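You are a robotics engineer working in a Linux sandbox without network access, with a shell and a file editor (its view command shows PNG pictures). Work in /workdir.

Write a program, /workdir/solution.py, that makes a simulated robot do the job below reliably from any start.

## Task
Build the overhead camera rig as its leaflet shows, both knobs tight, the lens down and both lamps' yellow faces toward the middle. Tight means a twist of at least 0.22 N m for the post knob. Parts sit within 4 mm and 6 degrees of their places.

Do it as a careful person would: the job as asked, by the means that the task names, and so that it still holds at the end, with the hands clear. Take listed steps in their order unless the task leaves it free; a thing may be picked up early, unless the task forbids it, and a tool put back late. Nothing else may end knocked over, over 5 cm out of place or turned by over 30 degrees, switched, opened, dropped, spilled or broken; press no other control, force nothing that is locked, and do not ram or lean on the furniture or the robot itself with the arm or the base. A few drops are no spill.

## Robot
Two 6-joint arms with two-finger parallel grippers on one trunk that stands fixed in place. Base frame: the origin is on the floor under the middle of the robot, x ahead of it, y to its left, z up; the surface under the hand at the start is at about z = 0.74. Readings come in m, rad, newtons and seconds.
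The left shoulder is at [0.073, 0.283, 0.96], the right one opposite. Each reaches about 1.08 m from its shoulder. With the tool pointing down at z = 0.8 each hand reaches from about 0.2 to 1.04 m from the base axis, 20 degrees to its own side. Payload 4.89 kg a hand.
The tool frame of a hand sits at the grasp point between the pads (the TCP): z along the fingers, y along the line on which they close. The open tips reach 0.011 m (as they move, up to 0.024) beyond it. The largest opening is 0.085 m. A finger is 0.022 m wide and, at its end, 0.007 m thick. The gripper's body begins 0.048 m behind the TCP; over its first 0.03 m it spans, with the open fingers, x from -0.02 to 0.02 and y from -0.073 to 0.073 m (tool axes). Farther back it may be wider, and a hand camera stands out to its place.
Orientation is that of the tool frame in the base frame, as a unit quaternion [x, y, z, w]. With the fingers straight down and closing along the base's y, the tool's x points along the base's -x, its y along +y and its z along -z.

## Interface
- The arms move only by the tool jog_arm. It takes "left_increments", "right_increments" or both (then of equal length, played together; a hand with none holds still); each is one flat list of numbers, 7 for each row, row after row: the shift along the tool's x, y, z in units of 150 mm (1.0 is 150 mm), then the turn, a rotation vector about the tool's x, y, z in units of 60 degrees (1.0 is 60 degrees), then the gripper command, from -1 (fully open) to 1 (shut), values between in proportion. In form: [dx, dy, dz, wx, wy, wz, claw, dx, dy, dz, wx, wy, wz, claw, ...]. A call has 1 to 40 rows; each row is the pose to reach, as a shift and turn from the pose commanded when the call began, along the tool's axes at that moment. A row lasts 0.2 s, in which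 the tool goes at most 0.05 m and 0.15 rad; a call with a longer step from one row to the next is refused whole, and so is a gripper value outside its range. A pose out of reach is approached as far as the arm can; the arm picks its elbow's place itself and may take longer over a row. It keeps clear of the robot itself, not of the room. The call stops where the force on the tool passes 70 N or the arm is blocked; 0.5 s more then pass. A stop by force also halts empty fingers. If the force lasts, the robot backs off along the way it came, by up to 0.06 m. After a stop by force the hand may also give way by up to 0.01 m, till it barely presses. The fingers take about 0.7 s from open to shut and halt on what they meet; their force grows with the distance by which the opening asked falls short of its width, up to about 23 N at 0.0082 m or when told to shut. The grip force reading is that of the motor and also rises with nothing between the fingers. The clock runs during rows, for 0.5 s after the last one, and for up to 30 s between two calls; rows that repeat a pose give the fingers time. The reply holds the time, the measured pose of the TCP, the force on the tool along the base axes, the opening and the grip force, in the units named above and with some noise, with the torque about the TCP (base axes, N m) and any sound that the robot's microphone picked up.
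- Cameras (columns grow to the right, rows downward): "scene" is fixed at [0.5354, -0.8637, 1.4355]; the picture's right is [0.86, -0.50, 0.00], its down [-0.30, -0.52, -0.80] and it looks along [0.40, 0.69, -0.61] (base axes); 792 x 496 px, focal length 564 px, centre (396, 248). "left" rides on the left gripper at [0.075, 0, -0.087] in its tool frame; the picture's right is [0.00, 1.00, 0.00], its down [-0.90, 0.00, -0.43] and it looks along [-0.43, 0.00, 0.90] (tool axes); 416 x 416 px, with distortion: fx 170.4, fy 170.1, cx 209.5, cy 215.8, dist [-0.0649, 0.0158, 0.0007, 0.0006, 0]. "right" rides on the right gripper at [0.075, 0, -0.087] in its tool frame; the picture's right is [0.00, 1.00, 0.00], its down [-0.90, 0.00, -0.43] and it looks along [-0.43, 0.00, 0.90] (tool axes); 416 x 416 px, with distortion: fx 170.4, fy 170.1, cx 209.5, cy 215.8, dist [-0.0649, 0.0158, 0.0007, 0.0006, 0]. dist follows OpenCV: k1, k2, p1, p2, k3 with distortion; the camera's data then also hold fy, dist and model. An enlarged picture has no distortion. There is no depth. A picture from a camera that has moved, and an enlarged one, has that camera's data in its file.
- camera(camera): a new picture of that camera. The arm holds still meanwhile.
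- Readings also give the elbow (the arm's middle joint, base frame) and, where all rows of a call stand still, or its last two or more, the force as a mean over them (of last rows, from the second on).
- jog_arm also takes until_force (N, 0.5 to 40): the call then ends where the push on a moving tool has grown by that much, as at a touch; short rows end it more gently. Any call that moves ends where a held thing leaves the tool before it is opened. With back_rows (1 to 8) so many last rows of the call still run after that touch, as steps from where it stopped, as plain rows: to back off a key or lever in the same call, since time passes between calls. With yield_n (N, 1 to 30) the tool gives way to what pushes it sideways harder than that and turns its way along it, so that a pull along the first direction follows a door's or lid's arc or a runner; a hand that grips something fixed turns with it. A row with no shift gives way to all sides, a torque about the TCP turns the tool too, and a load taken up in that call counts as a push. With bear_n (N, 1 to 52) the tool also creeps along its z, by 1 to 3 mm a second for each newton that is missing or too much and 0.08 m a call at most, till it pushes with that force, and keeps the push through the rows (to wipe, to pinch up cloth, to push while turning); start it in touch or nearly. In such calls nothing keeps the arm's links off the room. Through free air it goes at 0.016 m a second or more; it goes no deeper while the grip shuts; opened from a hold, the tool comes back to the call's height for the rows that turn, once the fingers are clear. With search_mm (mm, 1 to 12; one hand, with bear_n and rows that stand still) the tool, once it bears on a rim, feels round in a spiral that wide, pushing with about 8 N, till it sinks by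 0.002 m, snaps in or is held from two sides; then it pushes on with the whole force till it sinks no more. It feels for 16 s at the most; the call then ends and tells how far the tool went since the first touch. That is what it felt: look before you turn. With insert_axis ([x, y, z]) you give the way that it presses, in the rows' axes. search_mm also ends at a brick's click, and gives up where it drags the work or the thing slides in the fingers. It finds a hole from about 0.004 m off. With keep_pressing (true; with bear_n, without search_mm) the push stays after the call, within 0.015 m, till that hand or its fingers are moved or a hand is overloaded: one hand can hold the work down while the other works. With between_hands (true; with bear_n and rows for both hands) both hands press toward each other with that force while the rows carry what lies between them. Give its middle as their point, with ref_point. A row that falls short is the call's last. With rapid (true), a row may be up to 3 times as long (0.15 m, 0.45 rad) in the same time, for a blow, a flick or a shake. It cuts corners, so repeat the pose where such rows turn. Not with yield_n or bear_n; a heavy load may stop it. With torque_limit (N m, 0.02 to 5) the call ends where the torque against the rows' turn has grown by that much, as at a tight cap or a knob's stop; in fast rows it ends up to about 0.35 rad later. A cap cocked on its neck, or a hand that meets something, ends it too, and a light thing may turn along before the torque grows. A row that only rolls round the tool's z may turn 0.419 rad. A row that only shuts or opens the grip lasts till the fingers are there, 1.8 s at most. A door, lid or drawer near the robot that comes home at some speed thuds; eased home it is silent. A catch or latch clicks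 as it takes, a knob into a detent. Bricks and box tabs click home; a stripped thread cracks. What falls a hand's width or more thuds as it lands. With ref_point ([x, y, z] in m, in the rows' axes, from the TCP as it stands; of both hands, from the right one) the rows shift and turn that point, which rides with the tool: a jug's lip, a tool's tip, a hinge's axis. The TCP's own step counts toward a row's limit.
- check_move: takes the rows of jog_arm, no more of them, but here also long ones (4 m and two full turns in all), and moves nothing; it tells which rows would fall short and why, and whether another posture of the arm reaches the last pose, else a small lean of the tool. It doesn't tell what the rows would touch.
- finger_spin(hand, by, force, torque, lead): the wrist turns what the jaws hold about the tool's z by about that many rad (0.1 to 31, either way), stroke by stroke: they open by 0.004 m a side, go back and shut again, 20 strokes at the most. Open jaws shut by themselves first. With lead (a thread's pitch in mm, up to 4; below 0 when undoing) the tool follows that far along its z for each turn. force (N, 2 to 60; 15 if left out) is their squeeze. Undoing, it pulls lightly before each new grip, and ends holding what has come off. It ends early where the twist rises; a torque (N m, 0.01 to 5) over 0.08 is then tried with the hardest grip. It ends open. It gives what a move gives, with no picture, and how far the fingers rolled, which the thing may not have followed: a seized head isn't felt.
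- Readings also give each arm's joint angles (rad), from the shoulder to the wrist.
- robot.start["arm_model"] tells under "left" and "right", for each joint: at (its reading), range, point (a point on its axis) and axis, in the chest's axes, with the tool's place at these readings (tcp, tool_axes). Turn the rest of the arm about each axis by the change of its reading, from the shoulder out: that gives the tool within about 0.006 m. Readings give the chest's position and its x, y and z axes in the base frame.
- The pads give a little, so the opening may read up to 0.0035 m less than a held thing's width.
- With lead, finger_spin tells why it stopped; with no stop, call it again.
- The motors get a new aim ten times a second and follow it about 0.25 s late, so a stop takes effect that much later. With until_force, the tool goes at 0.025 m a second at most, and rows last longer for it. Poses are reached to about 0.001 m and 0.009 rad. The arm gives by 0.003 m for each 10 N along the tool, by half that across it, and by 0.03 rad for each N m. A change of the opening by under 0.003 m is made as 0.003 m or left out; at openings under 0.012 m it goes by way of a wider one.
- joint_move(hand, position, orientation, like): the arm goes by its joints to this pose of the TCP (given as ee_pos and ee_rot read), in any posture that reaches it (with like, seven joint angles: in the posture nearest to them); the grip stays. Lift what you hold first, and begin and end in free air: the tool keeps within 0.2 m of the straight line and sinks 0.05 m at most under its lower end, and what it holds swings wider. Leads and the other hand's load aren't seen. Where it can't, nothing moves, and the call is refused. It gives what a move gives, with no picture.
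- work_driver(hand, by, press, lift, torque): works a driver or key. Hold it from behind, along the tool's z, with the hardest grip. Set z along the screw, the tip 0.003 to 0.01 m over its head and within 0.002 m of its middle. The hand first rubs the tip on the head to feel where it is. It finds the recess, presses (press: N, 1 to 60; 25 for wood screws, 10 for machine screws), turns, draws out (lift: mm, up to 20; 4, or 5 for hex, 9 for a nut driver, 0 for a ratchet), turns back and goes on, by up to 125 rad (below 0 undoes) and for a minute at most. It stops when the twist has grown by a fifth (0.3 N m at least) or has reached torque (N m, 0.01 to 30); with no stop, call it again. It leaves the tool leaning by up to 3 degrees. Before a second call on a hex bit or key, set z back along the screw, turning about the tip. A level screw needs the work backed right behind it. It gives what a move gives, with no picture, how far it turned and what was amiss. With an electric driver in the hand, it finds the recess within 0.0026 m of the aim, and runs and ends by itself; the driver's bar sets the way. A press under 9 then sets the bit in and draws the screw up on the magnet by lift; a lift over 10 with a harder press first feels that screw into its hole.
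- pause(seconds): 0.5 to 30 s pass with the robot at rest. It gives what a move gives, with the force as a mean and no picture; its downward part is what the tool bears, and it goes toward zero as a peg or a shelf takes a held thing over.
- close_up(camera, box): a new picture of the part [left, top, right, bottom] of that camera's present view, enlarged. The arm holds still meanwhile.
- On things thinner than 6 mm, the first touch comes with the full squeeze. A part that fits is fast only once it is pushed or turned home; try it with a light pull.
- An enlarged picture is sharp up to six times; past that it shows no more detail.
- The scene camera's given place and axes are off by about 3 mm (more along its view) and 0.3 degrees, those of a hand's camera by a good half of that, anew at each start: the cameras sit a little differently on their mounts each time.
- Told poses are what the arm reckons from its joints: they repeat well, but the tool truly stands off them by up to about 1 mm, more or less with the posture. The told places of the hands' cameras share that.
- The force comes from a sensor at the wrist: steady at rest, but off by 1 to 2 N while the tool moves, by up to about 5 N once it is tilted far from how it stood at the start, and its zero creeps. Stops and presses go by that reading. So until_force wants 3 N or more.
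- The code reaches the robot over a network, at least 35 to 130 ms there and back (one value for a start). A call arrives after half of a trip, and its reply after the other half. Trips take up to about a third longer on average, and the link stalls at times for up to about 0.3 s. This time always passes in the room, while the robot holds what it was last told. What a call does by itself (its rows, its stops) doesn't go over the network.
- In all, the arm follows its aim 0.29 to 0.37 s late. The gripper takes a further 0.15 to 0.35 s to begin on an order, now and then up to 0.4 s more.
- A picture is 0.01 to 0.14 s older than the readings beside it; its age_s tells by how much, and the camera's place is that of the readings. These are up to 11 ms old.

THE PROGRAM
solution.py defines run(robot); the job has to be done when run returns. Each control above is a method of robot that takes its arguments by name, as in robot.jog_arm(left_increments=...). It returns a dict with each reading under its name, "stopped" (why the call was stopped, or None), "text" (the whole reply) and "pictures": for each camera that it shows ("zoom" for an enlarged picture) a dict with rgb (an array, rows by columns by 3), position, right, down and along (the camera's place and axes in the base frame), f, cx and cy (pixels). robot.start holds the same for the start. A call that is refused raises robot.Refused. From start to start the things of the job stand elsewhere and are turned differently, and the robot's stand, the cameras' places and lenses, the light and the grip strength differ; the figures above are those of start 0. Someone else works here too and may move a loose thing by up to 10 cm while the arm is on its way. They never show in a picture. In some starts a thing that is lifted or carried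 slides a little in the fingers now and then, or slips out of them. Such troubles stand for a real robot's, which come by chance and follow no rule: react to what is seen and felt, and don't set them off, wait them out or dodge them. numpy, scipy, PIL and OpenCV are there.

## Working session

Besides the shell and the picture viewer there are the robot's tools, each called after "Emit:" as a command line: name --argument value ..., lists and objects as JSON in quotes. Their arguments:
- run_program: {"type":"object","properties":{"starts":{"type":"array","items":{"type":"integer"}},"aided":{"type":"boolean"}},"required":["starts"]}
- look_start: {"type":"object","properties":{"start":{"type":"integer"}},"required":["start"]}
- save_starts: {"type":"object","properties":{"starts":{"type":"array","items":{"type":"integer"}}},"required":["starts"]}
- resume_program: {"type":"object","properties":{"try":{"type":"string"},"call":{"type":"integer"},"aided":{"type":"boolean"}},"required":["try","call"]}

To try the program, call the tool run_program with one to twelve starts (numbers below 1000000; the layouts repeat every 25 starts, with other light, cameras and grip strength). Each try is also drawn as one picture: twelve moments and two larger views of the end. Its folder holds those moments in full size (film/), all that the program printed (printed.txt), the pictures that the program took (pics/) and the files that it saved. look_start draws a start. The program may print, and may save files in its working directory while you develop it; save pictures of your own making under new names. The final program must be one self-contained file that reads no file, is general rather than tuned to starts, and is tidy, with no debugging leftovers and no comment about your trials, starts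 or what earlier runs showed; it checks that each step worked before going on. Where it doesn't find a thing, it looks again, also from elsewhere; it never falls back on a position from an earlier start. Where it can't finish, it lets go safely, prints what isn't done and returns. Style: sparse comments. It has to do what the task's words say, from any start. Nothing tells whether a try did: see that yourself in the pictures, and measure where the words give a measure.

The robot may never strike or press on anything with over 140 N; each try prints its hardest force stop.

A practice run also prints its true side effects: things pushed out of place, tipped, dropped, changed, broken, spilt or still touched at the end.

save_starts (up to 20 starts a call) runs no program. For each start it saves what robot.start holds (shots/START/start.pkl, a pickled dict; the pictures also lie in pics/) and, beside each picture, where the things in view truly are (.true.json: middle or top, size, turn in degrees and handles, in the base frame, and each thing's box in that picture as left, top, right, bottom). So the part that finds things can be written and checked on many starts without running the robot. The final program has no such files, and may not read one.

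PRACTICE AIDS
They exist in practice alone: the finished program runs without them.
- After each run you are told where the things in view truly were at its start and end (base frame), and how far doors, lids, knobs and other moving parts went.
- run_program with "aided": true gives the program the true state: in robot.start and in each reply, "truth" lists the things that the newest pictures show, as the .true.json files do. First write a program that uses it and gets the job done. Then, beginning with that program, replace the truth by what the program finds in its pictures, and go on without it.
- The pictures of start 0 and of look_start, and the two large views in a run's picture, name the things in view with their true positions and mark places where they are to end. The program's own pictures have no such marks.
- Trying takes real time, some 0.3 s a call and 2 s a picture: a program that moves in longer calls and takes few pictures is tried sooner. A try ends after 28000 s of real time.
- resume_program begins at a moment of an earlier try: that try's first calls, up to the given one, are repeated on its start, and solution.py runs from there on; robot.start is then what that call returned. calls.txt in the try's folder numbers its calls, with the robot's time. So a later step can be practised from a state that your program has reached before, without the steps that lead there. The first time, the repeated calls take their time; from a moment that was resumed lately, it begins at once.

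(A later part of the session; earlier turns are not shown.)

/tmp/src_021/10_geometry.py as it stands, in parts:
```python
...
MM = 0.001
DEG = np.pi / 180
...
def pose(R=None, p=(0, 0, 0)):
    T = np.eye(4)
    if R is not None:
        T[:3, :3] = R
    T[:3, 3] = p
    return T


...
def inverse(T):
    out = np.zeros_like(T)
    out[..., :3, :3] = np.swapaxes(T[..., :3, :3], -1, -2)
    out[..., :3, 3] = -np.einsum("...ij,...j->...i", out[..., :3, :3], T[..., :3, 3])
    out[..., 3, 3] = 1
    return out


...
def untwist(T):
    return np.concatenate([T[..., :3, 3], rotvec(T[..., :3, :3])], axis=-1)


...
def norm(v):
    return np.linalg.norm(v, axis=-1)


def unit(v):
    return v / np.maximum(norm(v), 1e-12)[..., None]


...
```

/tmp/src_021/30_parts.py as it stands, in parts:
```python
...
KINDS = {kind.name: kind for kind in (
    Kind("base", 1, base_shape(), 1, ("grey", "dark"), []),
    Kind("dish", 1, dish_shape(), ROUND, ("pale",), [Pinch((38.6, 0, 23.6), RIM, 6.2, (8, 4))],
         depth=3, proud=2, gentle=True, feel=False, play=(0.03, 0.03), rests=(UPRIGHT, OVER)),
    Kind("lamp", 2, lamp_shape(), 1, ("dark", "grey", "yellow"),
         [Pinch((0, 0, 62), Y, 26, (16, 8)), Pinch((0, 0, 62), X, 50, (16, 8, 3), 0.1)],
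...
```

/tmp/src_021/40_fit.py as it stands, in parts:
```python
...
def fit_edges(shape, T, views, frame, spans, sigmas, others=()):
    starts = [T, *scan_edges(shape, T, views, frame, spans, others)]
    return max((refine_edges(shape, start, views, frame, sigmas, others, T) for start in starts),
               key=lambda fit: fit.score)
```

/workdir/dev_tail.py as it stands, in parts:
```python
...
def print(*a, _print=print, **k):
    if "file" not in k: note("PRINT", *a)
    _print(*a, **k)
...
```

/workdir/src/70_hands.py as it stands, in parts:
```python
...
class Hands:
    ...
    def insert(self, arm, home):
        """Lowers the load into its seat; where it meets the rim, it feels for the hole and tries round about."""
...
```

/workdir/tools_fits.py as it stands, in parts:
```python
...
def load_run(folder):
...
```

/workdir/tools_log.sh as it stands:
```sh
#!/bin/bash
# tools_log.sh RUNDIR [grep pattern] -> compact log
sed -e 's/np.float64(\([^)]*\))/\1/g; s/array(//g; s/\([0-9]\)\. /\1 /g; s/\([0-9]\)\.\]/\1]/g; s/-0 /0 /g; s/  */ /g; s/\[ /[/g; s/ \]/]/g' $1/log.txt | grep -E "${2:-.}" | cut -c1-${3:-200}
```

Emit:
run_program --starts '[5,7,3]' --aided true

```text
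start 5: the program ran to its end; ended at 663 s after 354 calls; force stops 0; side effects: rg hood1 is still touched; picture: runs/024_start5/film.png
truly, at the start (base frame, m): rig base middle [0.845, -0.041, 0.76], turned -94.0 degrees; prop dish middle [0.951, -0.301, 0.756], turned -174.0 degrees; cross bar middle [0.707, -0.075, 0.754], turned -90.0 degrees; square post middle [0.758, 0.368, 0.75], turned -120.0 degrees; camera cradle middle [0.802, -0.436, 0.75], turned 98.0 degrees; pocket camera middle [0.697, -0.345, 0.766], turned 157.0 degrees; diffuser hood middle [0.997, -0.126, 0.756], turned 18.0 degrees; microphone middle [0.919, -0.432, 0.773], turned -92.0 degrees; video lamp middle [0.719, 0.196, 0.781], turned 3.0 degrees; microphone windscreen middle [1.018, -0.432, 0.761], turned 0.0 degrees; diffuser hood middle [0.638, 0.12, 0.756], turned 101.0 degrees; square post middle [0.812, 0.27, 0.75], turned -95.0 degrees; video lamp middle [0.894, 0.186, 0.781], turned 179.0 degrees; post knob middle [0.71, -0.473, 0.75], turned 81.0 degrees; post knob middle [0.814, -0.273, 0.75], turned -120.0 degrees; chili relish pot middle [0.677, 0.51, 0.758], turned -90.0 degrees
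truly, at the end (base frame, m): rig base middle [0.83, -0.04, 0.76], turned -90.0 degrees; prop dish middle [0.851, -0.039, 0.768], turned -145.0 degrees; cross bar middle [0.707, -0.075, 0.754], turned -90.0 degrees; square post middle [0.758, 0.368, 0.75], turned -120.0 degrees; camera cradle middle [0.802, -0.436, 0.75], turned 98.0 degrees; pocket camera middle [0.697, -0.345, 0.766], turned 157.0 degrees; diffuser hood middle [0.795, -0.148, 0.856], turned 0.0 degrees; microphone middle [0.919, -0.432, 0.773], turned -92.0 degrees; video lamp middle [0.796, 0.066, 0.793], turned -1.0 degrees; microphone windscreen middle [1.018, -0.432, 0.761], turned 0.0 degrees; diffuser hood middle [0.638, 0.12, 0.756], turned 101.0 degrees; square post middle [0.812, 0.27, 0.75], turned -95.0 degrees; video lamp middle [0.795, -0.144, 0.793], turned 180.0 degrees; post knob middle [0.71, -0.473, 0.75], turned 81.0 degrees; post knob middle [0.814, -0.273, 0.75], turned -120.0 degrees; artichoke fritter middle [0.677, 0.61, 0.758], turned -114.0 degrees
CRASH

start 7: the program ran to its end; ended at 720 s after 358 calls; force stops 0; side effects: rg hood0 is still touched; picture: runs/024_start7/film.png
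truly, at the start (base frame, m): rig base middle [0.834, -0.083, 0.76], turned -84.0 degrees; prop dish middle [1.005, -0.367, 0.756], turned -73.0 degrees; cross bar middle [0.707, -0.075, 0.754], turned -90.0 degrees; square post middle [0.725, 0.345, 0.75], turned -81.0 degrees; camera cradle middle [1.058, -0.186, 0.75], turned 128.0 degrees; pocket camera middle [0.78, -0.396, 0.766], turned 19.0 degrees; diffuser hood middle [0.859, 0.35, 0.756], turned -102.0 degrees; microphone middle [0.921, -0.348, 0.773], turned 90.0 degrees; video lamp middle [0.64, -0.021, 0.781], turned 167.0 degrees; microphone windscreen middle [0.667, -0.352, 0.761], turned 77.0 degrees; diffuser hood middle [0.779, 0.158, 0.756], turned 1.0 degrees; square post middle [0.909, 0.246, 0.75], turned -72.0 degrees; video lamp middle [0.671, 0.253, 0.781], turned -137.0 degrees; post knob middle [0.884, -0.408, 0.75], turned 159.0 degrees; post knob middle [0.82, -0.49, 0.75], turned 23.0 degrees; chili relish pot middle [0.677, 0.51, 0.758], turned -90.0 degrees
truly, at the end (base frame, m): rig base middle [0.834, -0.083, 0.76], turned -84.0 degrees; prop dish middle [0.854, -0.081, 0.768], turned -37.0 degrees; cross bar middle [0.707, -0.075, 0.754], turned -90.0 degrees; square post middle [0.725, 0.345, 0.75], turned -81.0 degrees; camera cradle middle [1.058, -0.186, 0.75], turned 128.0 degrees; pocket camera middle [0.78, -0.396, 0.766], turned 19.0 degrees; diffuser hood middle [0.859, 0.35, 0.756], turned -102.0 degrees; microphone middle [0.921, -0.348, 0.773], turned 90.0 degrees; video lamp middle [0.788, 0.017, 0.793], turned 6.0 degrees; microphone windscreen middle [0.667, -0.352, 0.761], turned 77.0 degrees; diffuser hood middle [0.811, -0.194, 0.856], turned 7.0 degrees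; square post middle [0.841, 0.24, 0.75], turned 60.0 degrees; video lamp middle [0.811, -0.191, 0.793], turned -174.0 degrees; post knob middle [0.884, -0.408, 0.75], turned 159.0 degrees; artichoke fritter middle [0.677, 0.61, 0.758], turned -114.0 degrees; chili relish pot middle [0.677, 0.51, 0.758], turned -90.0 degrees
CRASH

start 3: the program ran to its end; ended at 884 s after 488 calls; force stops 0; side effects: rg hood1 is still touched; picture: runs/024_start3/film.png
truly, at the start (base frame, m): rig base middle [0.888, -0.088, 0.76], turned -88.0 degrees; prop dish middle [0.95, -0.479, 0.756], turned -5.0 degrees; cross bar middle [0.69, -0.113, 0.754], turned -87.0 degrees; square post middle [0.75, 0.34, 0.75], turned -73.0 degrees; camera cradle middle [0.771, -0.352, 0.75], turned -88.0 degrees; pocket camera middle [0.706, -0.482, 0.766], turned -163.0 degrees; diffuser hood middle [0.93, 0.176, 0.756], turned 6.0 degrees; microphone middle [0.675, -0.337, 0.773], turned 77.0 degrees; video lamp middle [0.701, 0.128, 0.781], turned 58.0 degrees; microphone windscreen middle [0.903, -0.313, 0.761], turned 55.0 degrees; diffuser hood middle [0.706, 0.432, 0.756], turned 68.0 degrees; square post middle [0.815, 0.263, 0.75], turned -90.0 degrees; video lamp middle [0.814, 0.189, 0.781], turned 11.0 degrees; post knob middle [1.066, -0.363, 0.75], turned 25.0 degrees; post knob middle [1.012, -0.281, 0.75], turned 12.0 degrees
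truly, at the end (base frame, m): rig base middle [0.843, -0.07, 0.76], turned -84.0 degrees; prop dish middle [0.863, -0.068, 0.768], turned 16.0 degrees; cross bar middle [0.69, -0.113, 0.754], turned -87.0 degrees; square post middle [0.75, 0.34, 0.75], turned -73.0 degrees; camera cradle middle [0.771, -0.352, 0.75], turned -88.0 degrees; pocket camera middle [0.706, -0.482, 0.766], turned -163.0 degrees; diffuser hood middle [0.818, -0.18, 0.854], turned 6.0 degrees; microphone middle [0.675, -0.337, 0.773], turned 77.0 degrees; video lamp middle [0.819, -0.178, 0.793], turned -174.0 degrees; microphone windscreen middle [0.903, -0.313, 0.761], turned 55.0 degrees; diffuser hood middle [0.706, 0.432, 0.756], turned 68.0 degrees; square post middle [0.815, 0.263, 0.75], turned -90.0 degrees; video lamp middle [0.799, 0.031, 0.793], turned 6.0 degrees; post knob middle [0.868, -0.4, 0.75], turned 1.0 degrees; post knob middle [0.823, -0.48, 0.75], turned 0.0 degrees; camera rig leaflet middle [1.11, 0.16, 0.873], turned -89.0 degrees
Trouble: the base is not where it was
CRASH
```

```bash
cd /workdir; for s in 5 7 3; do ./tools_log.sh runs/024_start$s 'straight|hook|PRINT|touch|Error'; done
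```

```text
[216] touch -0.4 [1 0 0] [-0.9 0 -0.3]
[219] straight (0, 0, 0) [0.2 0.1] 29.0
[223] straight (0, 0, 1) [0.3 -0.6] 28.8
[228] straight (0, 0, -1) [0.1 -0.3] 19.4
[231] straight (0, 0, 2) [0.2 0.7] 28.8
[235] straight (0, 0, -2) [0 0.5] 29.0
[238] straight (0, 0, 3) [-0.1 -0.5] 29.1
[241] straight (0, 0, -3) [-0.4 -0.1] 29.1
[246] touch -0.7
[249] hook (0, 0, 0) False 21.7 [-0.3 0.3 1.3] -> 14.7
[253] hook (2, 0, 0) False 20.7 [-0.1 0.3 -0.2] -> 15.2
[257] hook (-2, 0, 0) False 20.7 [0.2 0.7 -0.4] -> 14.8
[261] hook (0, 2, 0) False 20.7 [-1 1.4 -0.8] -> 14.9
[270] touch 0.3
[277] hook (0, -2, 0) False 22.3 [-0.3 0.8 -0.2] -> 16.7
[283] hook (2, 2, 0) False 22.3 [-0.3 1.1 0.2] -> 16.4
[287] hook (-2, -2, 0) False 22.9 [0.1 0.8 -0.4] -> 16.5
[291] hook (2, -2, 0) False 22.3 [-1.3 1.9 -0.6] -> 16.6
[300] touch 0.5
[306] hook (-2, 2, 0) False 22.8 [-0.1 1 -0.7] -> 16.9
[310] hook (0, 0, 2) False 22.6 [-0.8 1.2 -0.3] -> 16.5
[314] hook (0, 0, -2) False 23.3 [-1.1 1 -1.1] -> 17.4
[322] hook (0, 0, 4) True 29.8 [-1.3 0.9 1.8] -> 29.7
[327] touch 0.3
[330] hook (0, 0, -4) False 21.8 [-0.3 1.6 1.1] -> 16.2
[335] hook (3, 0, 0) True 30.1 [-0.7 0.4 0.8] -> 30.1
[340] hook (-3, 0, 0) True 29.5 [-0.4 0.8 2.5] -> 29.5
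[344] hook (0, 3, 0) False 22.5 [-0.2 -0.1 0.5] -> 17.0
[350] touch 0.8
[353] hook (0, -3, 0) False 22.3 [-0.4 1.4 -0.6] -> 15.9
[354] PRINT CRASH
[213] touch -0.3 [1 0.1 0] [-1 -0.1 -0.2]
[216] straight (0, 0, 0) [-0.6 -0.5] 19.5
[221] straight (0, 0, 1) [0.3 -0.5] 18.4
[225] straight (0, 0, -1) [-0.5 -0.4] 29.2
[229] straight (0, 0, 2) [-0.7 -0.1] 29.6
[236] straight (0, 0, -2) [-0.3 -0.2] 29.1
[240] straight (0, 0, 3) [0.2 0.1] 29.2
[244] straight (0, 0, -3) [0.2 -0.1] 29.5
[250] touch -0.1
[253] hook (0, 0, 0) True 32.2 [-1.2 -0.4 4] -> 31.6
[258] hook (2, 0, 0) False 22.4 [-0.3 -0.2 0.2] -> 16.0
[262] hook (-2, 0, 0) True 29.6 [-0.5 -0.9 1.6] -> 29.6
[266] hook (0, 2, 0) True 29.7 [0 -0.5 1.3] -> 29.6
[271] touch -0.2
[275] hook (0, -2, 0) False 21.5 [0 -0.6 0.3] -> 15.7
[280] hook (2, 2, 0) False 22.2 [-0.2 0 0.3] -> 16.0
[285] hook (-2, -2, 0) True 29.4 [-0.2 -0.5 1.6] -> 29.1
[291] hook (2, -2, 0) False 21.6 [0.1 -0.4 -0.1] -> 15.4
[299] touch -0.2
[303] hook (-2, 2, 0) False 21.1 [-0.1 -0.4 -0.3] -> 15.8
[308] hook (0, 0, 2) False 22.1 [-0.5 -0.4 0.3] -> 16.0
[313] hook (0, 0, -2) False 22.1 [-0.4 -0.9 0.3] -> 16.0
[320] hook (0, 0, 4) True 29.4 [-1 -0.3 1.5] -> 29.3
[325] touch -0.5
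[328] hook (0, 0, -4) False 22.1 [-0.6 -0.4 0.3] -> 15.7
[336] hook (3, 0, 0) False 21.3 [-0.6 0.2 0.1] -> 15.2
[340] hook (-3, 0, 0) True 32.5 [-1.4 -1 3.5] -> 32.4
[347] hook (0, 3, 0) True 33.2 [-0.8 -0.7 2.2] -> 33.0
[354] touch -0.5
[357] hook (0, -3, 0) False 21.3 [-0.3 0.3 0.7] -> 15.7
[358] PRINT CRASH
[142] PRINT Trouble: the base is not where it was
[355] touch 1.1 [1 0.1 0] [-0.9 -0.1 -0.5]
[357] straight (0, 0, 0) [0.2 0.3] 19.1
[360] straight (0, 0, 1) [0 -0.5] 30.5
[363] straight (0, 0, -1) [0.3 -0.1] 18.9
[366] straight (0, 0, 2) [-0.5 -0.5] 30.6
[370] straight (0, 0, -2) [-0.5 -0.2] 30.3
[373] straight (0, 0, 3) [0.3 0.1] 30.5
[377] straight (0, 0, -3) [0.4 -0.4] 30.6
[384] touch 1.4
[387] hook (0, 0, 0) False 23.4 [0.1 -1.4 1.6] -> 17.5
[392] hook (2, 0, 0) False 23.3 [-0.8 -1.3 1.6] -> 17.1
[397] hook (-2, 0, 0) False 24.6 [-0.1 -1.6 1.3] -> 17.9
[402] hook (0, 2, 0) False 23.8 [-0.1 -1.8 2] -> 17.4
[410] touch 0.9
[414] hook (0, -2, 0) False 22.6 [-0.8 -1.5 1.6] -> 16.8
[418] hook (2, 2, 0) False 23.2 [0.1 -1.4 1.8] -> 17.2
[426] hook (-2, -2, 0) False 22.3 [0 -1 1.3] -> 16.4
[430] hook (2, -2, 0) False 23.2 [-0.8 -1.2 2] -> 16.9
[435] touch 1.2
[438] hook (-2, 2, 0) False 23.1 [0 -1.8 1.3] -> 16.9
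[442] hook (0, 0, 2) False 23.3 [-0.2 -1.4 1.5] -> 16.9
[447] hook (0, 0, -2) False 23.3 [-0.4 -1.7 2.5] -> 16.5
[451] hook (0, 0, 4) False 22.9 [-0.3 -1.5 1.7] -> 16.9
[457] touch 1.5
[462] hook (0, 0, -4) True 30.8 [-0.2 -0.9 4.3] -> 30.8
[470] hook (3, 0, 0) False 23.6 [-0.7 -2.3 1.1] -> 17.6
[475] hook (-3, 0, 0) False 24.1 [-0.3 -1.9 1.2] -> 17.9
[479] hook (0, 3, 0) False 23.7 [-0.5 -1.7 1.8] -> 17.9
[484] touch 1.4
[487] hook (0, -3, 0) False 24.1 [-0.2 -1.4 2.1] -> 17.9
[488] PRINT CRASH
```

```bash
cd /workdir; ./tools_log.sh runs/024_start3 . 170 | awk -F'[][]' '$2>100 && $2<215' | head -50; sed -n 1,200p tools_fits.py
```

```text
[101] load 0.55 0.56 [0 0 0 -0.1 0 -3] [0.2 0 -0.1 0.8 -0.6 -4.8] 0.0381 [-0.8 -0.3 0.9]
[102] set down -0.0016 [-0.6 0.4 2]
[109] loose knob [0.36] [-0.3 -0.2 -2.6 0 0 11.1]
[109] FETCH knob 0.7257
[115] loose knob [0.45] [2 -0.7 -1.7 0 0 19.2]
[117] last 0.57 154
[122] grip right 0.0381 0.0384 [0.1 -0.1 0.2 -4.2 2.8 -0.5]
[124] load SLID 0.19 0.57 [0.1 0 0.2 0.2 -0.1 -0.1] [1.4 0.1 0.1 -8.4 12.2 -12] 0.0381 [-0.5 0 0.2]
[126] load 0.55 0.55 [0 0 0 0 0 3.4] [0.1 0 0 -1.6 0.1 1.3] 0.0381 [0 -0.2 0.8]
[128] load 0.55 0.54 [0 0 0 0 0 0.3] [0 0 0 -0.5 0.2 -0.5] 0.0381 [-0.5 0.1 0.5]
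[129] set down -0.0025 [-0.3 -0.2 1.8]
[136] loose knob [0.44] [-1.3 0.6 -2.2 0 0 11.6]
[136] MOUNT dish 0.13 -1 lean [16, 16] t 203.8
[142] fixed base 0.05 965 [5.1 -1.9 5.6 0 -0.5 -0.2] [0.1 0.2 0.4]
[142] PRINT Trouble: the base is not where it was
[188] gone base 0.03
[188] found [('base', 0.6, [911.4, -75.2, 760]), [0., -0., 1]))]
[195] fixed base 0.57 1404 [2.1 0.9 0.6 -3.7 -2.4 -5.4] [0.1 0.1 0.1]
[197] last 0.61 657
[207] fixed base 0.68 1116 [-0.2 -0.2 -1.4 3.7 1.3 -2.4] [0.1 0.1 0.1]
[209] last 0.66 657
"""python tools_fits.py RUNDIR out.png [calls...]  -> sheet of logged fits (call = its last picture; suffix r = raw, p = prior)"""
import sys
from dev_common import *
def load_run(folder):
    D=pickle.load(open(folder+'/fits.pkl','rb'))
    files=sorted(glob.glob(folder+'/pics/*_zoom.png'),key=lambda f:int(f.split('/')[-1].split('_')[0]))
    class Lazy(dict):
        def __missing__(self,n):
            d=D['views'][n]; v=View.__new__(View); v.__dict__.update(d); v.rgb=cv2.imdecode(d['rgb'],1) if 'rgb' in d else cv2.imread(files[d['index']])[...,::-1].copy(); v.labels=None
            v.blinds=[(hand_shape(round(v.width)),v.tool)]; self[n]=v; return v
    D['view']=Lazy()
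    for e in D['fits']:
        e['shape']=KINDS[e['kind']].shape; e['bodies']=[(KINDS[n].shape,U) for n,U in e['others'] if n]
    return D
def load_layout(state):
    L=Layout(); cells=L.table.cells; L.table.__dict__.update(state['table']); L.table.cells=cells; L.table.gaps=L.table.gaps.astype(float)
    L.parts=[Part(KINDS[n],T,s,a) for n,T,s,a in state['parts']]; seats=[]
    for n,T,k in state['seats']:
        seat=next(s for s in L.seats if s.kind.name==n and norm(s.nominal(np.eye(4))[:3,3]-T[:3,3])<.01); seats.append(seat)
        seat.part=None if k is None else L.parts[k]
    L.seats=seats
    return L
def show(v,e,size=620,raw=False,T=None):
    scale=size/v.size[0]
    im=cv2.resize((255*(v.rgb/255.)**0.7).astype(np.uint8),None,fx=scale,fy=scale,interpolation=cv2.INTER_CUBIC)
    if not raw:
        T=e['fit'] if T is None else T
        P,t=visible_edges(e['shape'],T,v,e['bodies'])
        if len(P):
            uv,n=project_edges(v,T,P,t);o,w=match_edges(v,uv,n,1.0)
            for (a,b),ww in zip((uv+.5)*scale-.5,w): cv2.circle(im,(int(round(a*8)),int(round(b*8))),6,(0,255,0) if ww>.4 else (255,0,255),-1,cv2.LINE_AA,3)
    label=f"{v.number} {e['why']} {e['kind']} {e['score']:.2f}" if e else str(v.number)
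    cv2.putText(im,label,(4,16),0,.5,(255,255,255),3);cv2.putText(im,label,(4,16),0,.5,(0,0,0),1)
    return im
def grid(ims,cols,out):
    h=max(i.shape[0] for i in ims);w=max(i.shape[1] for i in ims)
    S=np.zeros((h*(-(-len(ims)//cols)),w*cols,3),np.uint8)
    for k,i in enumerate(ims): S[k//cols*h:k//cols*h+i.shape[0],k%cols*w:k%cols*w+i.shape[1]]=i
    cv2.imwrite(out,S[...,::-1])
if __name__=='__main__':
    import os
    if os.path.exists(sys.argv[2]): os.remove(sys.argv[2])
    items=[]; runs={}
    for a in sys.argv[3:]:
        folder=sys.argv[1]
        if ':' in a: s,a=a.split(':'); folder+='_start'+s
        D=runs[folder]=runs.get(folder) or load_run(folder)
        c=int(''.join(ch for ch in a if ch.isdigit()))
        es=[e for e in D['fits'] if c-2<=e['call']<=c]
        if not es: print('none',a); continue
        last=max(e['call'] for e in es); e=max((e for e in es if e['call']==last),key=lambda e:e['score'])
        items+=[(D['view'][n],e,'r' in a,e['prior'] if 'p' in a else None) for n in (e['views'][-1:] if 'o' in a else e['views'])]
    size=520 if len(items)<=6 else 400
    grid([show(v,e,size,raw,T) for v,e,raw,T in items],min(len(items),3 if len(items)<=6 else 4),sys.argv[2])
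```

```bash
cd /workdir
for s in 0 1 3 5 6 7 8 9 10 11; do ./tools_log.sh runs/021_start$s 'MOUNT|STAGE|FETCH|BLOCKER|SLID|wide|grip' 200 | awk -v s=$s '/MOUNT|STAGE|FETCH|BLOCKER/{k=$3; next} /grip/{g=substr($1,2)+0; next} {c=substr($1,2)+0; $1=""; print s, c, k, "+" c-g, $0}' | sed -e 's/load SLID//; s/\] 0\.0[0-9]* \[.*/]/' | sed -E 's/\[[^]]*\] \[/[/'; done | sort -k3,3 -s | cut -c1-100
```

```text
0 475 bar +6   0.32 0.84 [-0.4 0 -2.2 1.4 -1.1 0.9]
3 617 cradle +4  wide 0.23 220 False [1.7 -0.5 -21.6 -5.3 -118.9 9.6]
3 617 cradle +4   0.08 0.17 [5.4 0.2 -5.4 0.5 -110.9 3.9]
7 523 cradle +2   0.25 0.7 [-3.2 -0.3 0.6 0.1 -8.2 0.5]
7 526 cradle +5   0.61 0.74 [-0.3 0.1 -1.1 -0.3 7.2 -1.2]
7 556 cradle +2   0.55 0.66 [0.7 -0.1 -0.2 0.1 -1.8 3.2]
8 514 cradle +2   0.57 0.71 [-0.2 0 0.3 2.5 -8.2 4.2]
8 128 dish +2   0.23 0.46 [-3.2 0.2 -1.2 -37.8 -34.1 -9.3]
1 264 hood +2   0.32 0.5 [0.8 -0.1 0 1.5 -1 -1.5]
1 266 hood +4   0.52 0.65 [-0.3 0.1 0.4 -1.9 10.6 2.7]
3 275 hood +2   0.29 0.69 [0.1 0 1.1 4.5 7.4 -2]
3 310 hood +2   0.36 0.73 [0.6 0 0.9 -3.5 18.5 -4.2]
5 204 hood +2   0.46 0.72 [0.9 0 0 0.2 -7.9 -2.9]
5 695 hood +97   0.25 0.82 [0 0 -4.2 2.4 -4.9 -0.8]
5 772 hood +2   0.51 0.73 [0.9 0 0.2 4.4 19.4 -1.1]
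6 283 hood +2   0.57 0.74 [-0.6 0 0.6 0.8 4.2 -0.8]
7 204 hood +2   0.57 0.76 [0.4 -0.1 0.3 -0.5 -8.1 1.8]
8 259 hood +2   0.6 0.73 [0.4 0 -0.1 -4.2 -8.3 2.1]
10 239 hood +4   0.65 0.8 [-0.1 -0.1 0 2.8 -12 4.2]
10 397 hood +2   0.66 0.81 [0.1 -0.1 0 -2.6 -8.2 6.1]
10 432 hood +2   0.46 0.67 [0.7 0 0.4 2 26.2 -6]
11 369 hood +2   0.53 0.7 [0.1 -0.1 0.3 1.6 -9.3 -3.8]
11 401 hood +2   0.6 0.8 [0.4 0 0.3 -1.7 -7.6 -0.5]
0 131 knob +2   0.39 0.56 [0.5 -0.2 -0.1 -23.6 11.6 12.8]
0 158 knob +2   0.16 0.58 [1.1 -0.2 0.5 -5.6 4.2 -4.9]
0 162 knob +6   0.45 0.56 [-0.8 -0.1 0.5 -5.5 -10.3 -91.3]
0 505 knob +2   0.35 0.6 [1.8 -0.5 -1.5 9.3 -10.8 3.6]
0 540 knob +4   0.43 0.6 [0.2 0.2 -0.4 -5.7 10.5 -4.3]
0 580 knob +2   0.3 0.55 [0.8 0.2 -0.1 -12.9 1.9 -17.7]
1 99 knob +4   0.46 0.57 [-0.3 0.2 0.5 7.3 18.5 -12]
1 126 knob +2   0.05 0.62 [-0.4 0.2 1.2 11.1 11.4 -18.8]
1 130 knob +6   0.61 0.73 [0.5 0 -0.2 -1 -10.6 5.2]
1 445 knob +2   0.38 0.6 [0.9 -0.4 -0.5 6 9.2 0.5]
1 478 knob +2   0.34 0.51 [1.2 0.5 -1.8 -20 3.6 -13.6]
1 490 knob +14   0.39 0.52 [-0.2 0.1 0.8 -26.6 9.1 -3.4]
1 521 knob +2   0.28 0.5 [0.9 0.1 -1.3 -16.7 1.6 -5.4]
3 107 knob +2   0.42 0.58 [-0.8 0.1 1.1 5.9 20.3 -9.1]
3 135 knob +2   0.32 0.56 [1.1 0.1 0.1 -3.6 10.5 -5.3]
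3 508 knob +2   0.3 0.56 [1 -0.5 -1.1 0.1 2.4 8.1]
3 539 knob +2   0.31 0.44 [-0.4 0.3 0.2 -14.7 48.3 -4.3]
3 577 knob +2   0.37 0.58 [1 0.1 -1 -18.3 7.1 -8.9]
5 901 knob +2   0.25 0.61 [0.8 -0.4 -0.1 -15.9 21.8 -1.2]
5 935 knob +4   0.39 0.5 [0.2 -0.3 0.2 11.6 6.3 16.8]
5 977 knob +2   0.31 0.5 [1.1 0.2 -1.3 1.7 0.3 1.8]
6 97 knob +2   0.32 0.5 [0.7 0.2 -0.3 7.1 -12.9 -4.6]
7 420 knob +2   0.26 0.64 [1.1 -0.4 -0.2 -1.9 14.2 -2.6]
7 451 knob +2   0.28 0.43 [-0.7 0.3 0.3 -13.6 50.2 -4.6]
7 488 knob +2   0.37 0.58 [1.8 0.2 -1.8 18.1 -20.2 4.3]
8 98 knob +2   0.36 0.53 [-0.5 0.2 0.9 7 13.5 -11.7]
8 403 knob +2   0.41 0.53 [0.3 -0.4 -0.4 5 0.1 3.3]
8 407 knob +6   0.45 0.55 [-0.3 0 0.2 8 17.4 0.4]
8 440 knob +4  wide 0.32 120 True [0.1 0 -2.1 -18.8 -255.1 37.6]
8 440 knob +4   0.28 0.4 [0.9 0.2 -0.6 -5.8 4 -7.6]
9 129 knob +2   0.38 0.59 [1.2 -0.2 -0.5 -14.1 9 -16.2]
9 527 knob +2   0.36 0.49 [0.2 -0.3 0.2 -1.6 42.1 2.3]
9 564 knob +2   0.34 0.61 [1.1 0.2 -0.6 -8.3 5.8 -10.1]
10 570 knob +2   0.35 0.56 [0.2 -0.4 -0.9 -0.3 11 -0.1]
10 602 knob +2   0.3 0.5 [0.4 -0.2 -0.7 4.1 38.9 -1.7]
10 606 knob +6   0.39 0.54 [-0.5 -0.1 0.7 20 -6.7 9.3]
10 649 knob +2   0.38 0.56 [0.5 0.2 -0.9 -0.4 4 -5.7]
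10 651 knob +4   0.21 0.62 [0.2 -0.1 0.5 20.2 -9.6 130.4]
11 604 knob +2   0.22 0.47 [1.1 -0.3 -0.4 -8.2 7.7 -4]
11 606 knob +4   0.25 0.58 [-0.1 0 0.9 4.4 -4.7 -100.2]
0 230 lamp +4   0.43 0.75 [0.7 0.1 -4.1 -1.1 1.9 0.2]
0 268 lamp +4   0.5 0.63 [0.4 -0.2 -0.2 5.2 -1 0.4]
1 192 lamp +2   0.51 0.81 [0.7 0 -0.3 -7.3 -14.3 0.5]
1 228 lamp +6   0.58 0.71 [0.2 0.1 -0.3 8.6 -8.8 -0.7]
3 240 lamp +4   0.48 0.59 [1.4 0 -2.5 -1.9 21.4 -0.5]
5 135 lamp +2   0.69 0.84 [1.3 0 -0.4 -1.1 15.3 0.5]
5 169 lamp +2   0.58 0.81 [0.6 -0.1 -0.3 7.2 1.2 0.4]
6 251 lamp +4   0.49 0.66 [0.5 -0.1 -0.5 4.3 -12.3 1.4]
7 170 lamp +6   0.48 0.58 [0.3 -0.2 -0.5 6.5 2.8 1.3]
8 163 lamp +4   0.4 0.72 [-0.2 0 -7 -1.1 -42.1 0]
9 255 lamp +6   0.48 0.61 [0.6 -0.1 -1 4.6 -0.7 0.3]
10 202 lamp +6   0.49 0.66 [1.1 0 -3 6.6 -34.5 0.1]
11 301 lamp +2   0.68 0.84 [0.3 0.1 -0.8 -0.8 0.3 -1]
11 303 lamp +4   0.48 0.8 [-0.4 0 -3.9 -0.7 -40.3 0.3]
11 338 lamp +4   0.42 0.74 [0.6 -0.1 -3.9 1.9 7.2 0.3]
0 689 microphone +4   0.67 0.81 [0.5 0 -0.1 -0.8 -4.5 0.1]
1 627 microphone +2   0.65 0.81 [0.6 -0.1 -0.2 -2.6 -2.8 -0.3]
3 747 microphone +2   0.67 0.9 [0.6 -0.1 -0.6 -3.4 -1.5 0]
5 1081 microphone +2   0.59 0.87 [0.9 0 -1.2 -4.5 -0.4 0]
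11 752 microphone +2   0.61 0.83 [0.6 0 -0.4 3.1 -3.9 -0.2]
0 372 post +6   0.65 0.83 [0.7 0 -1.7 -0.1 -30.9 -0.2]
0 408 post +4   0.59 0.74 [1 0 -1.8 -2 21.6 0.3]
0 420 post +16   0.63 0.77 [0.6 0.1 0.8 4.6 2.7 0.4]
6 351 post +4   0.5 0.63 [-5.6 -0.5 -2.4 2.5 -71.3 1.9]
6 357 post +10   0.51 0.62 [3.5 0.4 -1 -2.8 37.9 -0.5]
8 294 post +4   0.47 0.81 [0.8 0 -2.3 -1.2 -58.9 -0.3]
10 469 post +4   0.57 0.72 [0.1 0.1 0.3 0.7 -24 0.3]
11 493 post +4   0.69 0.85 [2.3 0 -2 1.5 16.3 0]
0 725 windscreen +2   0.15 0.5 [0.2 0 0.8 2.4 -19.3 -0.5]
1 661 windscreen +2   0.2 0.48 [0.7 -0.1 -0.7 0.1 -64.1 0]
3 781 windscreen +2   0.11 0.48 [0.5 -0.2 0.3 8.9 -41.5 0.5]
5 1118 windscreen +2   0.12 0.54 [1.1 0 0.8 -1.5 -80 0.2]
7 660 windscreen +2   0.26 0.54 [0.5 -0.1 -0.3 -1.2 -43.2 -0.3]
8 620 windscreen +2   0.18 0.56 [0.4 -0.1 -0.4 0.3 -66.8 0]
9 699 windscreen +2   0.1 0.59 [0.8 0.2 0.8 3.3 -43 0.3]
11 786 windscreen +2   0.22 0.45 [0.6 0 -1.3 0 -60.8 -0.1]
```

```bash
cd /workdir; ./tools_log.sh runs/021_start6 . 170 | awk -F'[][]' '$2>318 && $2<380' | head -50; python3 tools_fits.py runs/021_start6 /tmp/a.png 349 351 353 355 357 351r
```

```text
[319] load 0.71 0.75 [0 0.1 0 -0.3 -0.2 -0.2] [0 0 0.2 -4.2 -4 -1.4] 0.0334 [0.2 -0.4 0.8]
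[322] probe [0 0] [-0.1 0.3 35.3 4.2 0.5 -2.5] -> -0.8 True
[329] fixed hood 0.69 528 [0 0.2 0.3 2 -25.5 -3.9] [0 0 0.1]
[329] VERIFY hood 0.69 [0 0.2 0.3] 1.5
[329] MOUNT post 1.84 1 lean [30, 60] t 524.8
[335] fixed base 0.6 661 [0.5 -1.5 -0.2 -4.8 -3.2 1.9] [0 0.1 0.1]
[339] loose post [0.78, 0.76] [-1 0.1 -0.5 0 0 0.3]
[341] last 0.83 369
[347] grip left 0.0201 0.02 [0.2 0.6 0.1 -7.9 2.2 3.4]
[349] load 0.81 0.92 [0 -0.1 0 -1 0.5 0.1] [-2.3 0 0.5 -4.4 -7.9 -0.3] 0.0201 [-2.1 -0.1 -0.6]
[351] load SLID 0.5 0.63 [0 0 0 -0.8 0.5 0] [-5.6 -0.5 -2.4 2.5 -71.3 1.9] 0.0201 [0.7 -2.3 -4.9]
[351] PRINT Trouble: the post cannot be put as it is held
[353] load 0.47 0.57 [0 0 0 0 0.2 0] [-2.5 -0.2 -0.9 2.2 -23.8 0.6] 0.0201 [1.2 -2.2 -5.2]
[355] load 0.52 0.58 [0 0 0 0.4 -0.3 -0.1] [3.3 0.4 -0.2 -2.9 28.8 -0.6] 0.0201 [3.8 -3 -3.9]
[357] load SLID 0.51 0.62 [0 0 0 0.5 0.4 -0.1] [3.5 0.4 -1 -2.8 37.9 -0.5] 0.0201 [3.6 -2.8 -3.1]
[359] load 0.5 0.58 [0 0 0 -0.1 -0.4 0] [1.2 0.1 0.7 -2 8.8 -0.1] 0.0201 [3.9 -2.7 -4]
[361] load 0.6 0.63 [0 0 0 0 -0.1 0] [1.6 0.1 0.4 -1.6 18.8 0.2] 0.0201 [3.5 -2.7 -3.2]
[362] set down 0.0006 [4.4 -2.8 -2.1]
[369] loose post [0.1] [-0.8 0 1.3 0 0 -16.5]
[369] aside failed the post is not where it was
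```

View /tmp/a.png

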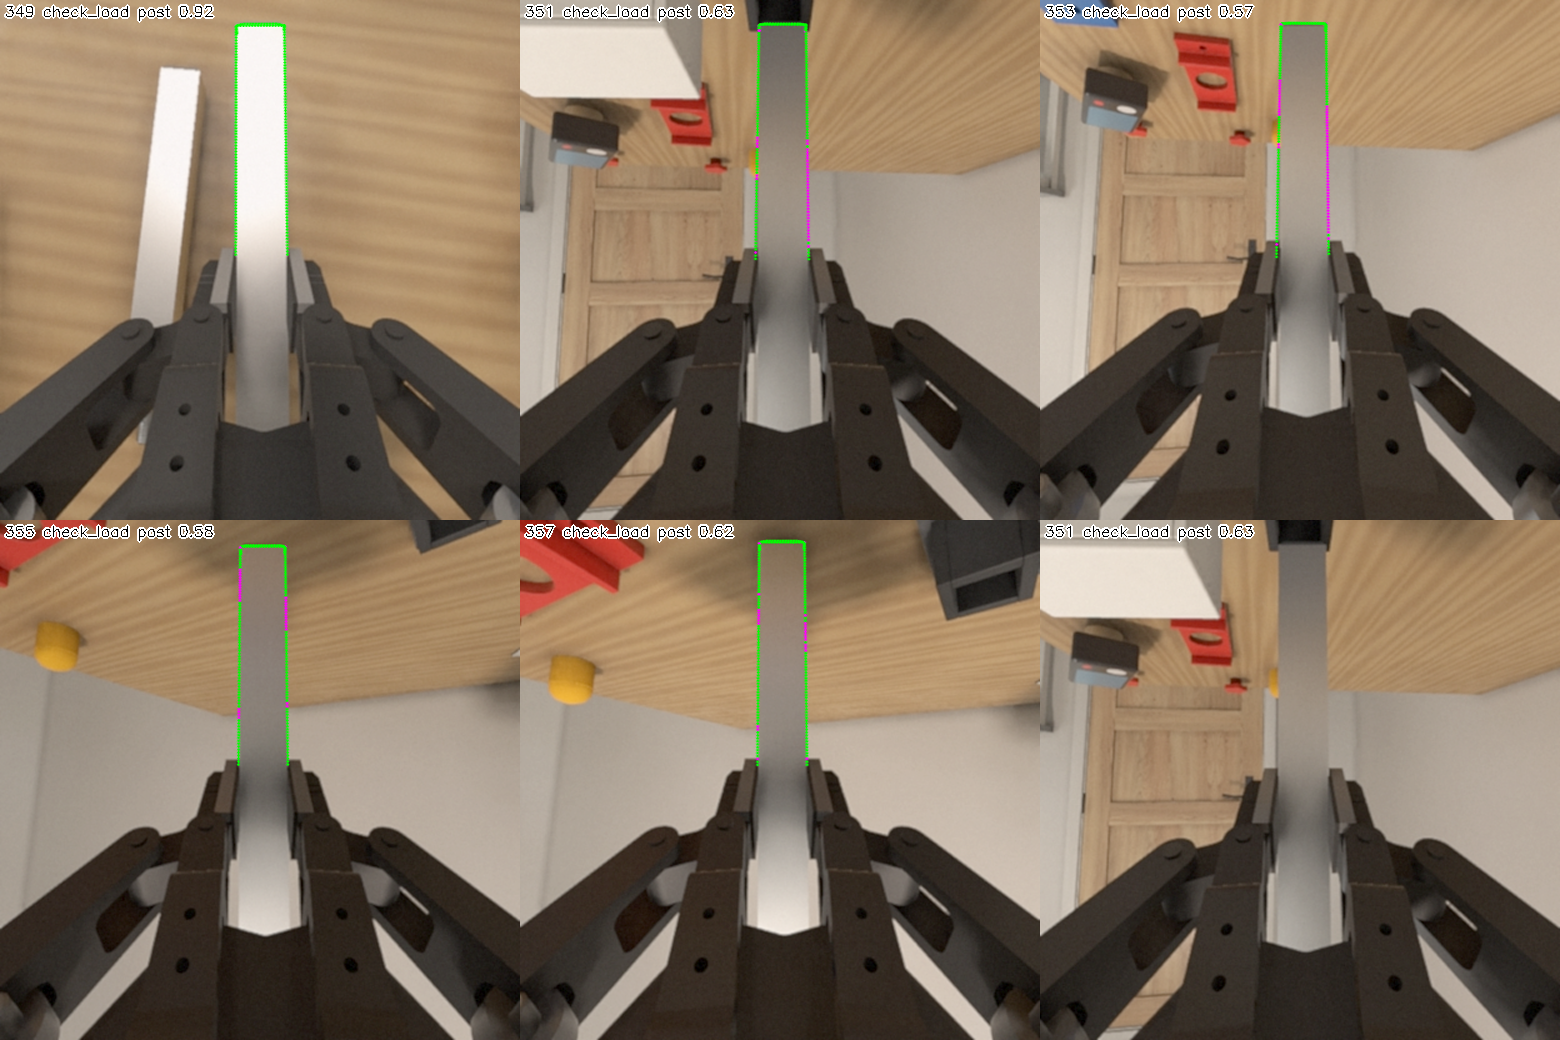

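```bash
cd /workdir; cat > /tmp/t1.py <<'E'
import sys; sys.path.insert(0,'/workdir')
from tools_fits import *
np.set_printoptions(precision=1,suppress=True,linewidth=200)
def st(frame,A,B): return (untwist(inverse(frame)@A@inverse(B)@frame)*1000)[[0,1,2,4]]
for s in sys.argv[1:]:
    D=load_run(f'runs/021_start{s}')
    for e in D['fits']:
        if e['why']!='check_load' or e['spans'][0]>0.01 or e['kind'] not in('post','lamp','cradle','dish','bar','camera'): continue
        v=D['view'][e['views'][0]]; k=KINDS[e['kind']]; rock,spin=k.play
        fr=e['frame']; c=fr[:3,1]; a=unit(np.cross(c,Z)); g=pose(np.stack([a,c,np.cross(a,c)],1),fr[:3,3])
        old=st(g,e['fit'],e['prior'])
        if norm(old[:3])<2.2: continue
        out=[]
        for sig in ([0.3*MM,0.3*MM,1*MM,rock,0.012,spin],[0.15*MM,0.3*MM,1*MM,rock,0.008,spin]):
            f=fit_edges(k.shape,e['prior'],[v],g,[2*MM,0,7*MM,0,4*DEG,spin*(spin>0.1)],sig)
            out+=[round(f.score,2),st(g,f.T,e['prior'])]
        print(s,e['call'],e['kind'],round(e['score'],2),old,'|',*out)
E
(python3 /tmp/t1.py 0 1 3 5 6 > /tmp/o1 &  python3 /tmp/t1.py 7 8 9 10 11 > /tmp/o2; wait); cat /tmp/o1 /tmp/o2 | sed -e 's/  */ /g; s/\[ /[/g; s/ \]/]/g' | sort -k3,3 -s
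```

```text
0 475 bar 0.84 [-0.4 0. -2.2 -1.1] | 0.84 [-0.2 0. -2.2 -1.3] 0.83 [-0.1 0. -2.3 -1.]
3 615 cradle 0.17 [5.4 0.2 -5.4 -110.9] | 0.1 [0.8 0.1 -1. -13.9] 0.09 [0.1 0.1 -0.5 -2.3]
7 523 cradle 0.7 [-3.2 -0.3 0.6 -8.2] | 0.59 [-1. -0.3 1.8 28.3] 0.51 [-0.3 -0.3 1.7 21.1]
8 128 dish 0.46 [-3.2 0.2 -1.2 -34.1] | 0.36 [-0. -0.2 -0.7 -9.2] 0.36 [0. -0.2 -0.7 -7.7]
0 230 lamp 0.75 [0.7 0.1 -4.1 1.9] | 0.72 [0.3 0. -3.7 -5.8] 0.7 [0.2 -0. -3.6 -8.1]
3 240 lamp 0.59 [1.4 0. -2.5 21.4] | 0.53 [0.2 -0. -0.6 -2.1] 0.53 [0. 0. -0.3 -2.5]
3 244 lamp 0.47 [-0.6 -0.1 2.5 -53.2] | 0.5 [-0. 0. 0.1 -5.4] 0.5 [0. -0. 0.2 -3.8]
8 163 lamp 0.72 [-0.2 0. -7. -42.1] | 0.7 [-0. 0. -6.9 -24.9] 0.67 [0. 0. -6.9 -16.9]
9 221 lamp 0.66 [0.6 0.1 -2.2 -13.2] | 0.66 [0.2 0.1 -0. 1.8] 0.67 [0.1 0. 0.2 0.7]
10 200 lamp 0.68 [1.2 -0.1 4.3 -22.2] | 0.74 [0.1 0. 0.4 -0.6] 0.74 [0.1 0. 0.5 -0.3]
10 202 lamp 0.66 [1.1 -0. -3. -34.5] | 0.66 [0.6 -0. -0.9 -11.8] 0.66 [0.1 0.1 0.4 -1.1]
11 303 lamp 0.8 [-0.3 0. -3.9 -40.3] | 0.78 [-0.1 0. -3.9 -25.9] 0.76 [0. -0. -3.9 -17.4]
11 338 lamp 0.74 [0.6 -0.1 -3.9 7.2] | 0.71 [0.3 -0.1 -3.6 -0.7] 0.7 [0.1 -0.1 -3.5 -4.2]
0 370 post 0.75 [0.6 0. -2.9 -36.3] | 0.7 [0.1 0. -0.4 -10.3] 0.69 [0. 0. -0.1 -6.9]
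0 418 post 0.75 [0.1 0. 4. -10.7] | 0.74 [0.1 0. 2.3 -17.6] 0.75 [0. 0. 2.6 -10.6]
1 337 post 0.69 [-1. -0. -2.2 -12.2] | 0.71 [-0. -0. -0.7 8.7] 0.71 [-0. -0. -0.9 5.7]
3 342 post 0.89 [1.1 -0. 2.9 -12.] | 0.85 [0.1 -0. 0.7 -2.] 0.85 [0. -0. 0.6 -1.7]
3 443 post 0.81 [1.7 0. 1.6 3.5] | 0.8 [0.2 0. 0.4 -1.5] 0.8 [0.1 0. 0.2 -1.7]
3 447 post 0.76 [2.4 -0. 1. 41.9] | 0.74 [0. -0. 0.3 2.1] 0.74 [0. -0. 0.3 1.2]
5 806 post 0.8 [-1. 0. -2.1 -18.5] | 0.8 [-0. 0. -0.4 4.9] 0.8 [-0. 0. -0.5 3.2]
6 349 post 0.92 [0.5 0. 2.3 -7.9] | 0.9 [0. 0. 0.8 2.1] 0.9 [0. 0. 0.8 1.2]
6 351 post 0.63 [-5.6 -0.5 -2.3 -71.3] | 0.61 [-0. 0.1 -0.8 1.7] 0.61 [-0. 0.1 -0.9 1.2]
6 353 post 0.57 [-2.5 -0.2 -1.1 -23.8] | 0.54 [-0.1 -0.1 -0.6 5.2] 0.54 [-0. -0.2 -0.7 3.5]
6 355 post 0.58 [3.3 0.4 -0.2 28.8] | 0.54 [0.1 0.2 -0. -2.6] 0.54 [0. 0.2 0.1 -1.9]
6 357 post 0.62 [3.5 0.4 -1. 37.9] | 0.57 [0. 0.2 -0.6 3.9] 0.57 [0. 0.2 -0.7 2.4]
8 292 post 0.9 [1.1 0. 2.4 -5.2] | 0.86 [0.1 0. 0.9 -1.4] 0.86 [0. 0. 0.8 -1.6]
8 294 post 0.81 [0.8 0. -2.3 -58.9] | 0.74 [0.2 0. 0.5 -33.6] 0.7 [0.1 0. 1.5 -23.9]
9 421 post 0.92 [1.1 0. 2.3 -6.7] | 0.88 [0.1 0. 0.6 -1.4] 0.88 [0. 0. 0.5 -1.3]
9 423 post 0.73 [-1.5 0.1 -1.7 -16.7] | 0.73 [-0.1 0.1 -0.9 7.8] 0.73 [-0. 0.1 -1.1 5.2]
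10 467 post 0.96 [0.9 0. 2.1 0.6] | 0.95 [0. 0. 0.8 4.] 0.95 [0. 0. 0.9 2.6]
10 501 post 0.91 [1.2 0.1 2. -7.8] | 0.87 [0.1 0.1 0.3 -4.3] 0.87 [0. 0.1 0.2 -3.3]
11 493 post 0.85 [2.3 -0. -2. 16.3] | 0.82 [0.1 -0. -1.6 -0.6] 0.81 [0. -0. -1.5 -0.5]
```

```bash
cd /workdir; grep -H -E "left the fingers|does not show|thud" runs/0{07,08,09,1,2}*_start*/log.txt 2>/dev/null | cut -c1-220 | sed 's/runs.//; s/.log.txt//' | head -50; ./tools_log.sh runs/021_start3 . 260 | grep -B3 -A3 -E "PRINT" | cut -c1-240 | head -50
```

```text
015_start0:[1375] TEXT ['heard: thud', 'fingers rolled: 0.0', 'strokes: 0', 'stopped: the grip shut on nothing']
021_start3:[343] PRINT Trouble: the post has left the fingers
021_start3:[617] PRINT Trouble: the cradle does not show in the fingers
021_start3:[618] aside failed the cradle has left the fingers
021_start9:[354] PRINT Trouble: the post has left the fingers
[340] grip left 0.02 0.02 [-0.3 0.2 0.7 -4.2 -1 -2.4]
[342] load 0.83 0.89 [0 0 0 -0.1 0.3 0] [-2.9 0 1.1 -0.2 -12 -0.1] 0.02 [0.7 -0.1 -3.1]
[343] STOP jog_arm stopped in row 4 (left hand): the held thing left the tool; the commanded pose is now the measured one
[343] PRINT Trouble: the post has left the fingers
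[391] gone windscreen 0.0
[391] found [('windscreen', 0.63, [856.4, -335 , 759.6]), [0., -0., 1])), ('post', 0.56, [759.7, 334.4, 750.5]), [-1., 0., -0]))]
[391] MOUNT post 1.5 1 lean [30, 60] t 588.7
--
[614] STOP jog_arm stopped in row 6 (right hand): the held thing left the tool; the commanded pose is now the measured one
[617] wide 0.23 220 False [1.7 -0.5 -21.6 -5.3 -118.9 9.6]
[617] load SLID 0.08 0.17 [0 0 0 0 0 -0] [5.4 0.2 -5.4 0.5 -110.9 3.9] 0.0392 [0.6 -0.6 -0.4]
[617] PRINT Trouble: the cradle does not show in the fingers
[618] aside failed the cradle has left the fingers
[667] found [('cradle', 0.61, [771.5, -353.9, 748.1]), [0., 0., 1]))]
[667] MOUNT cradle 0.45 -1 lean [20, 20] t 1379.6
```

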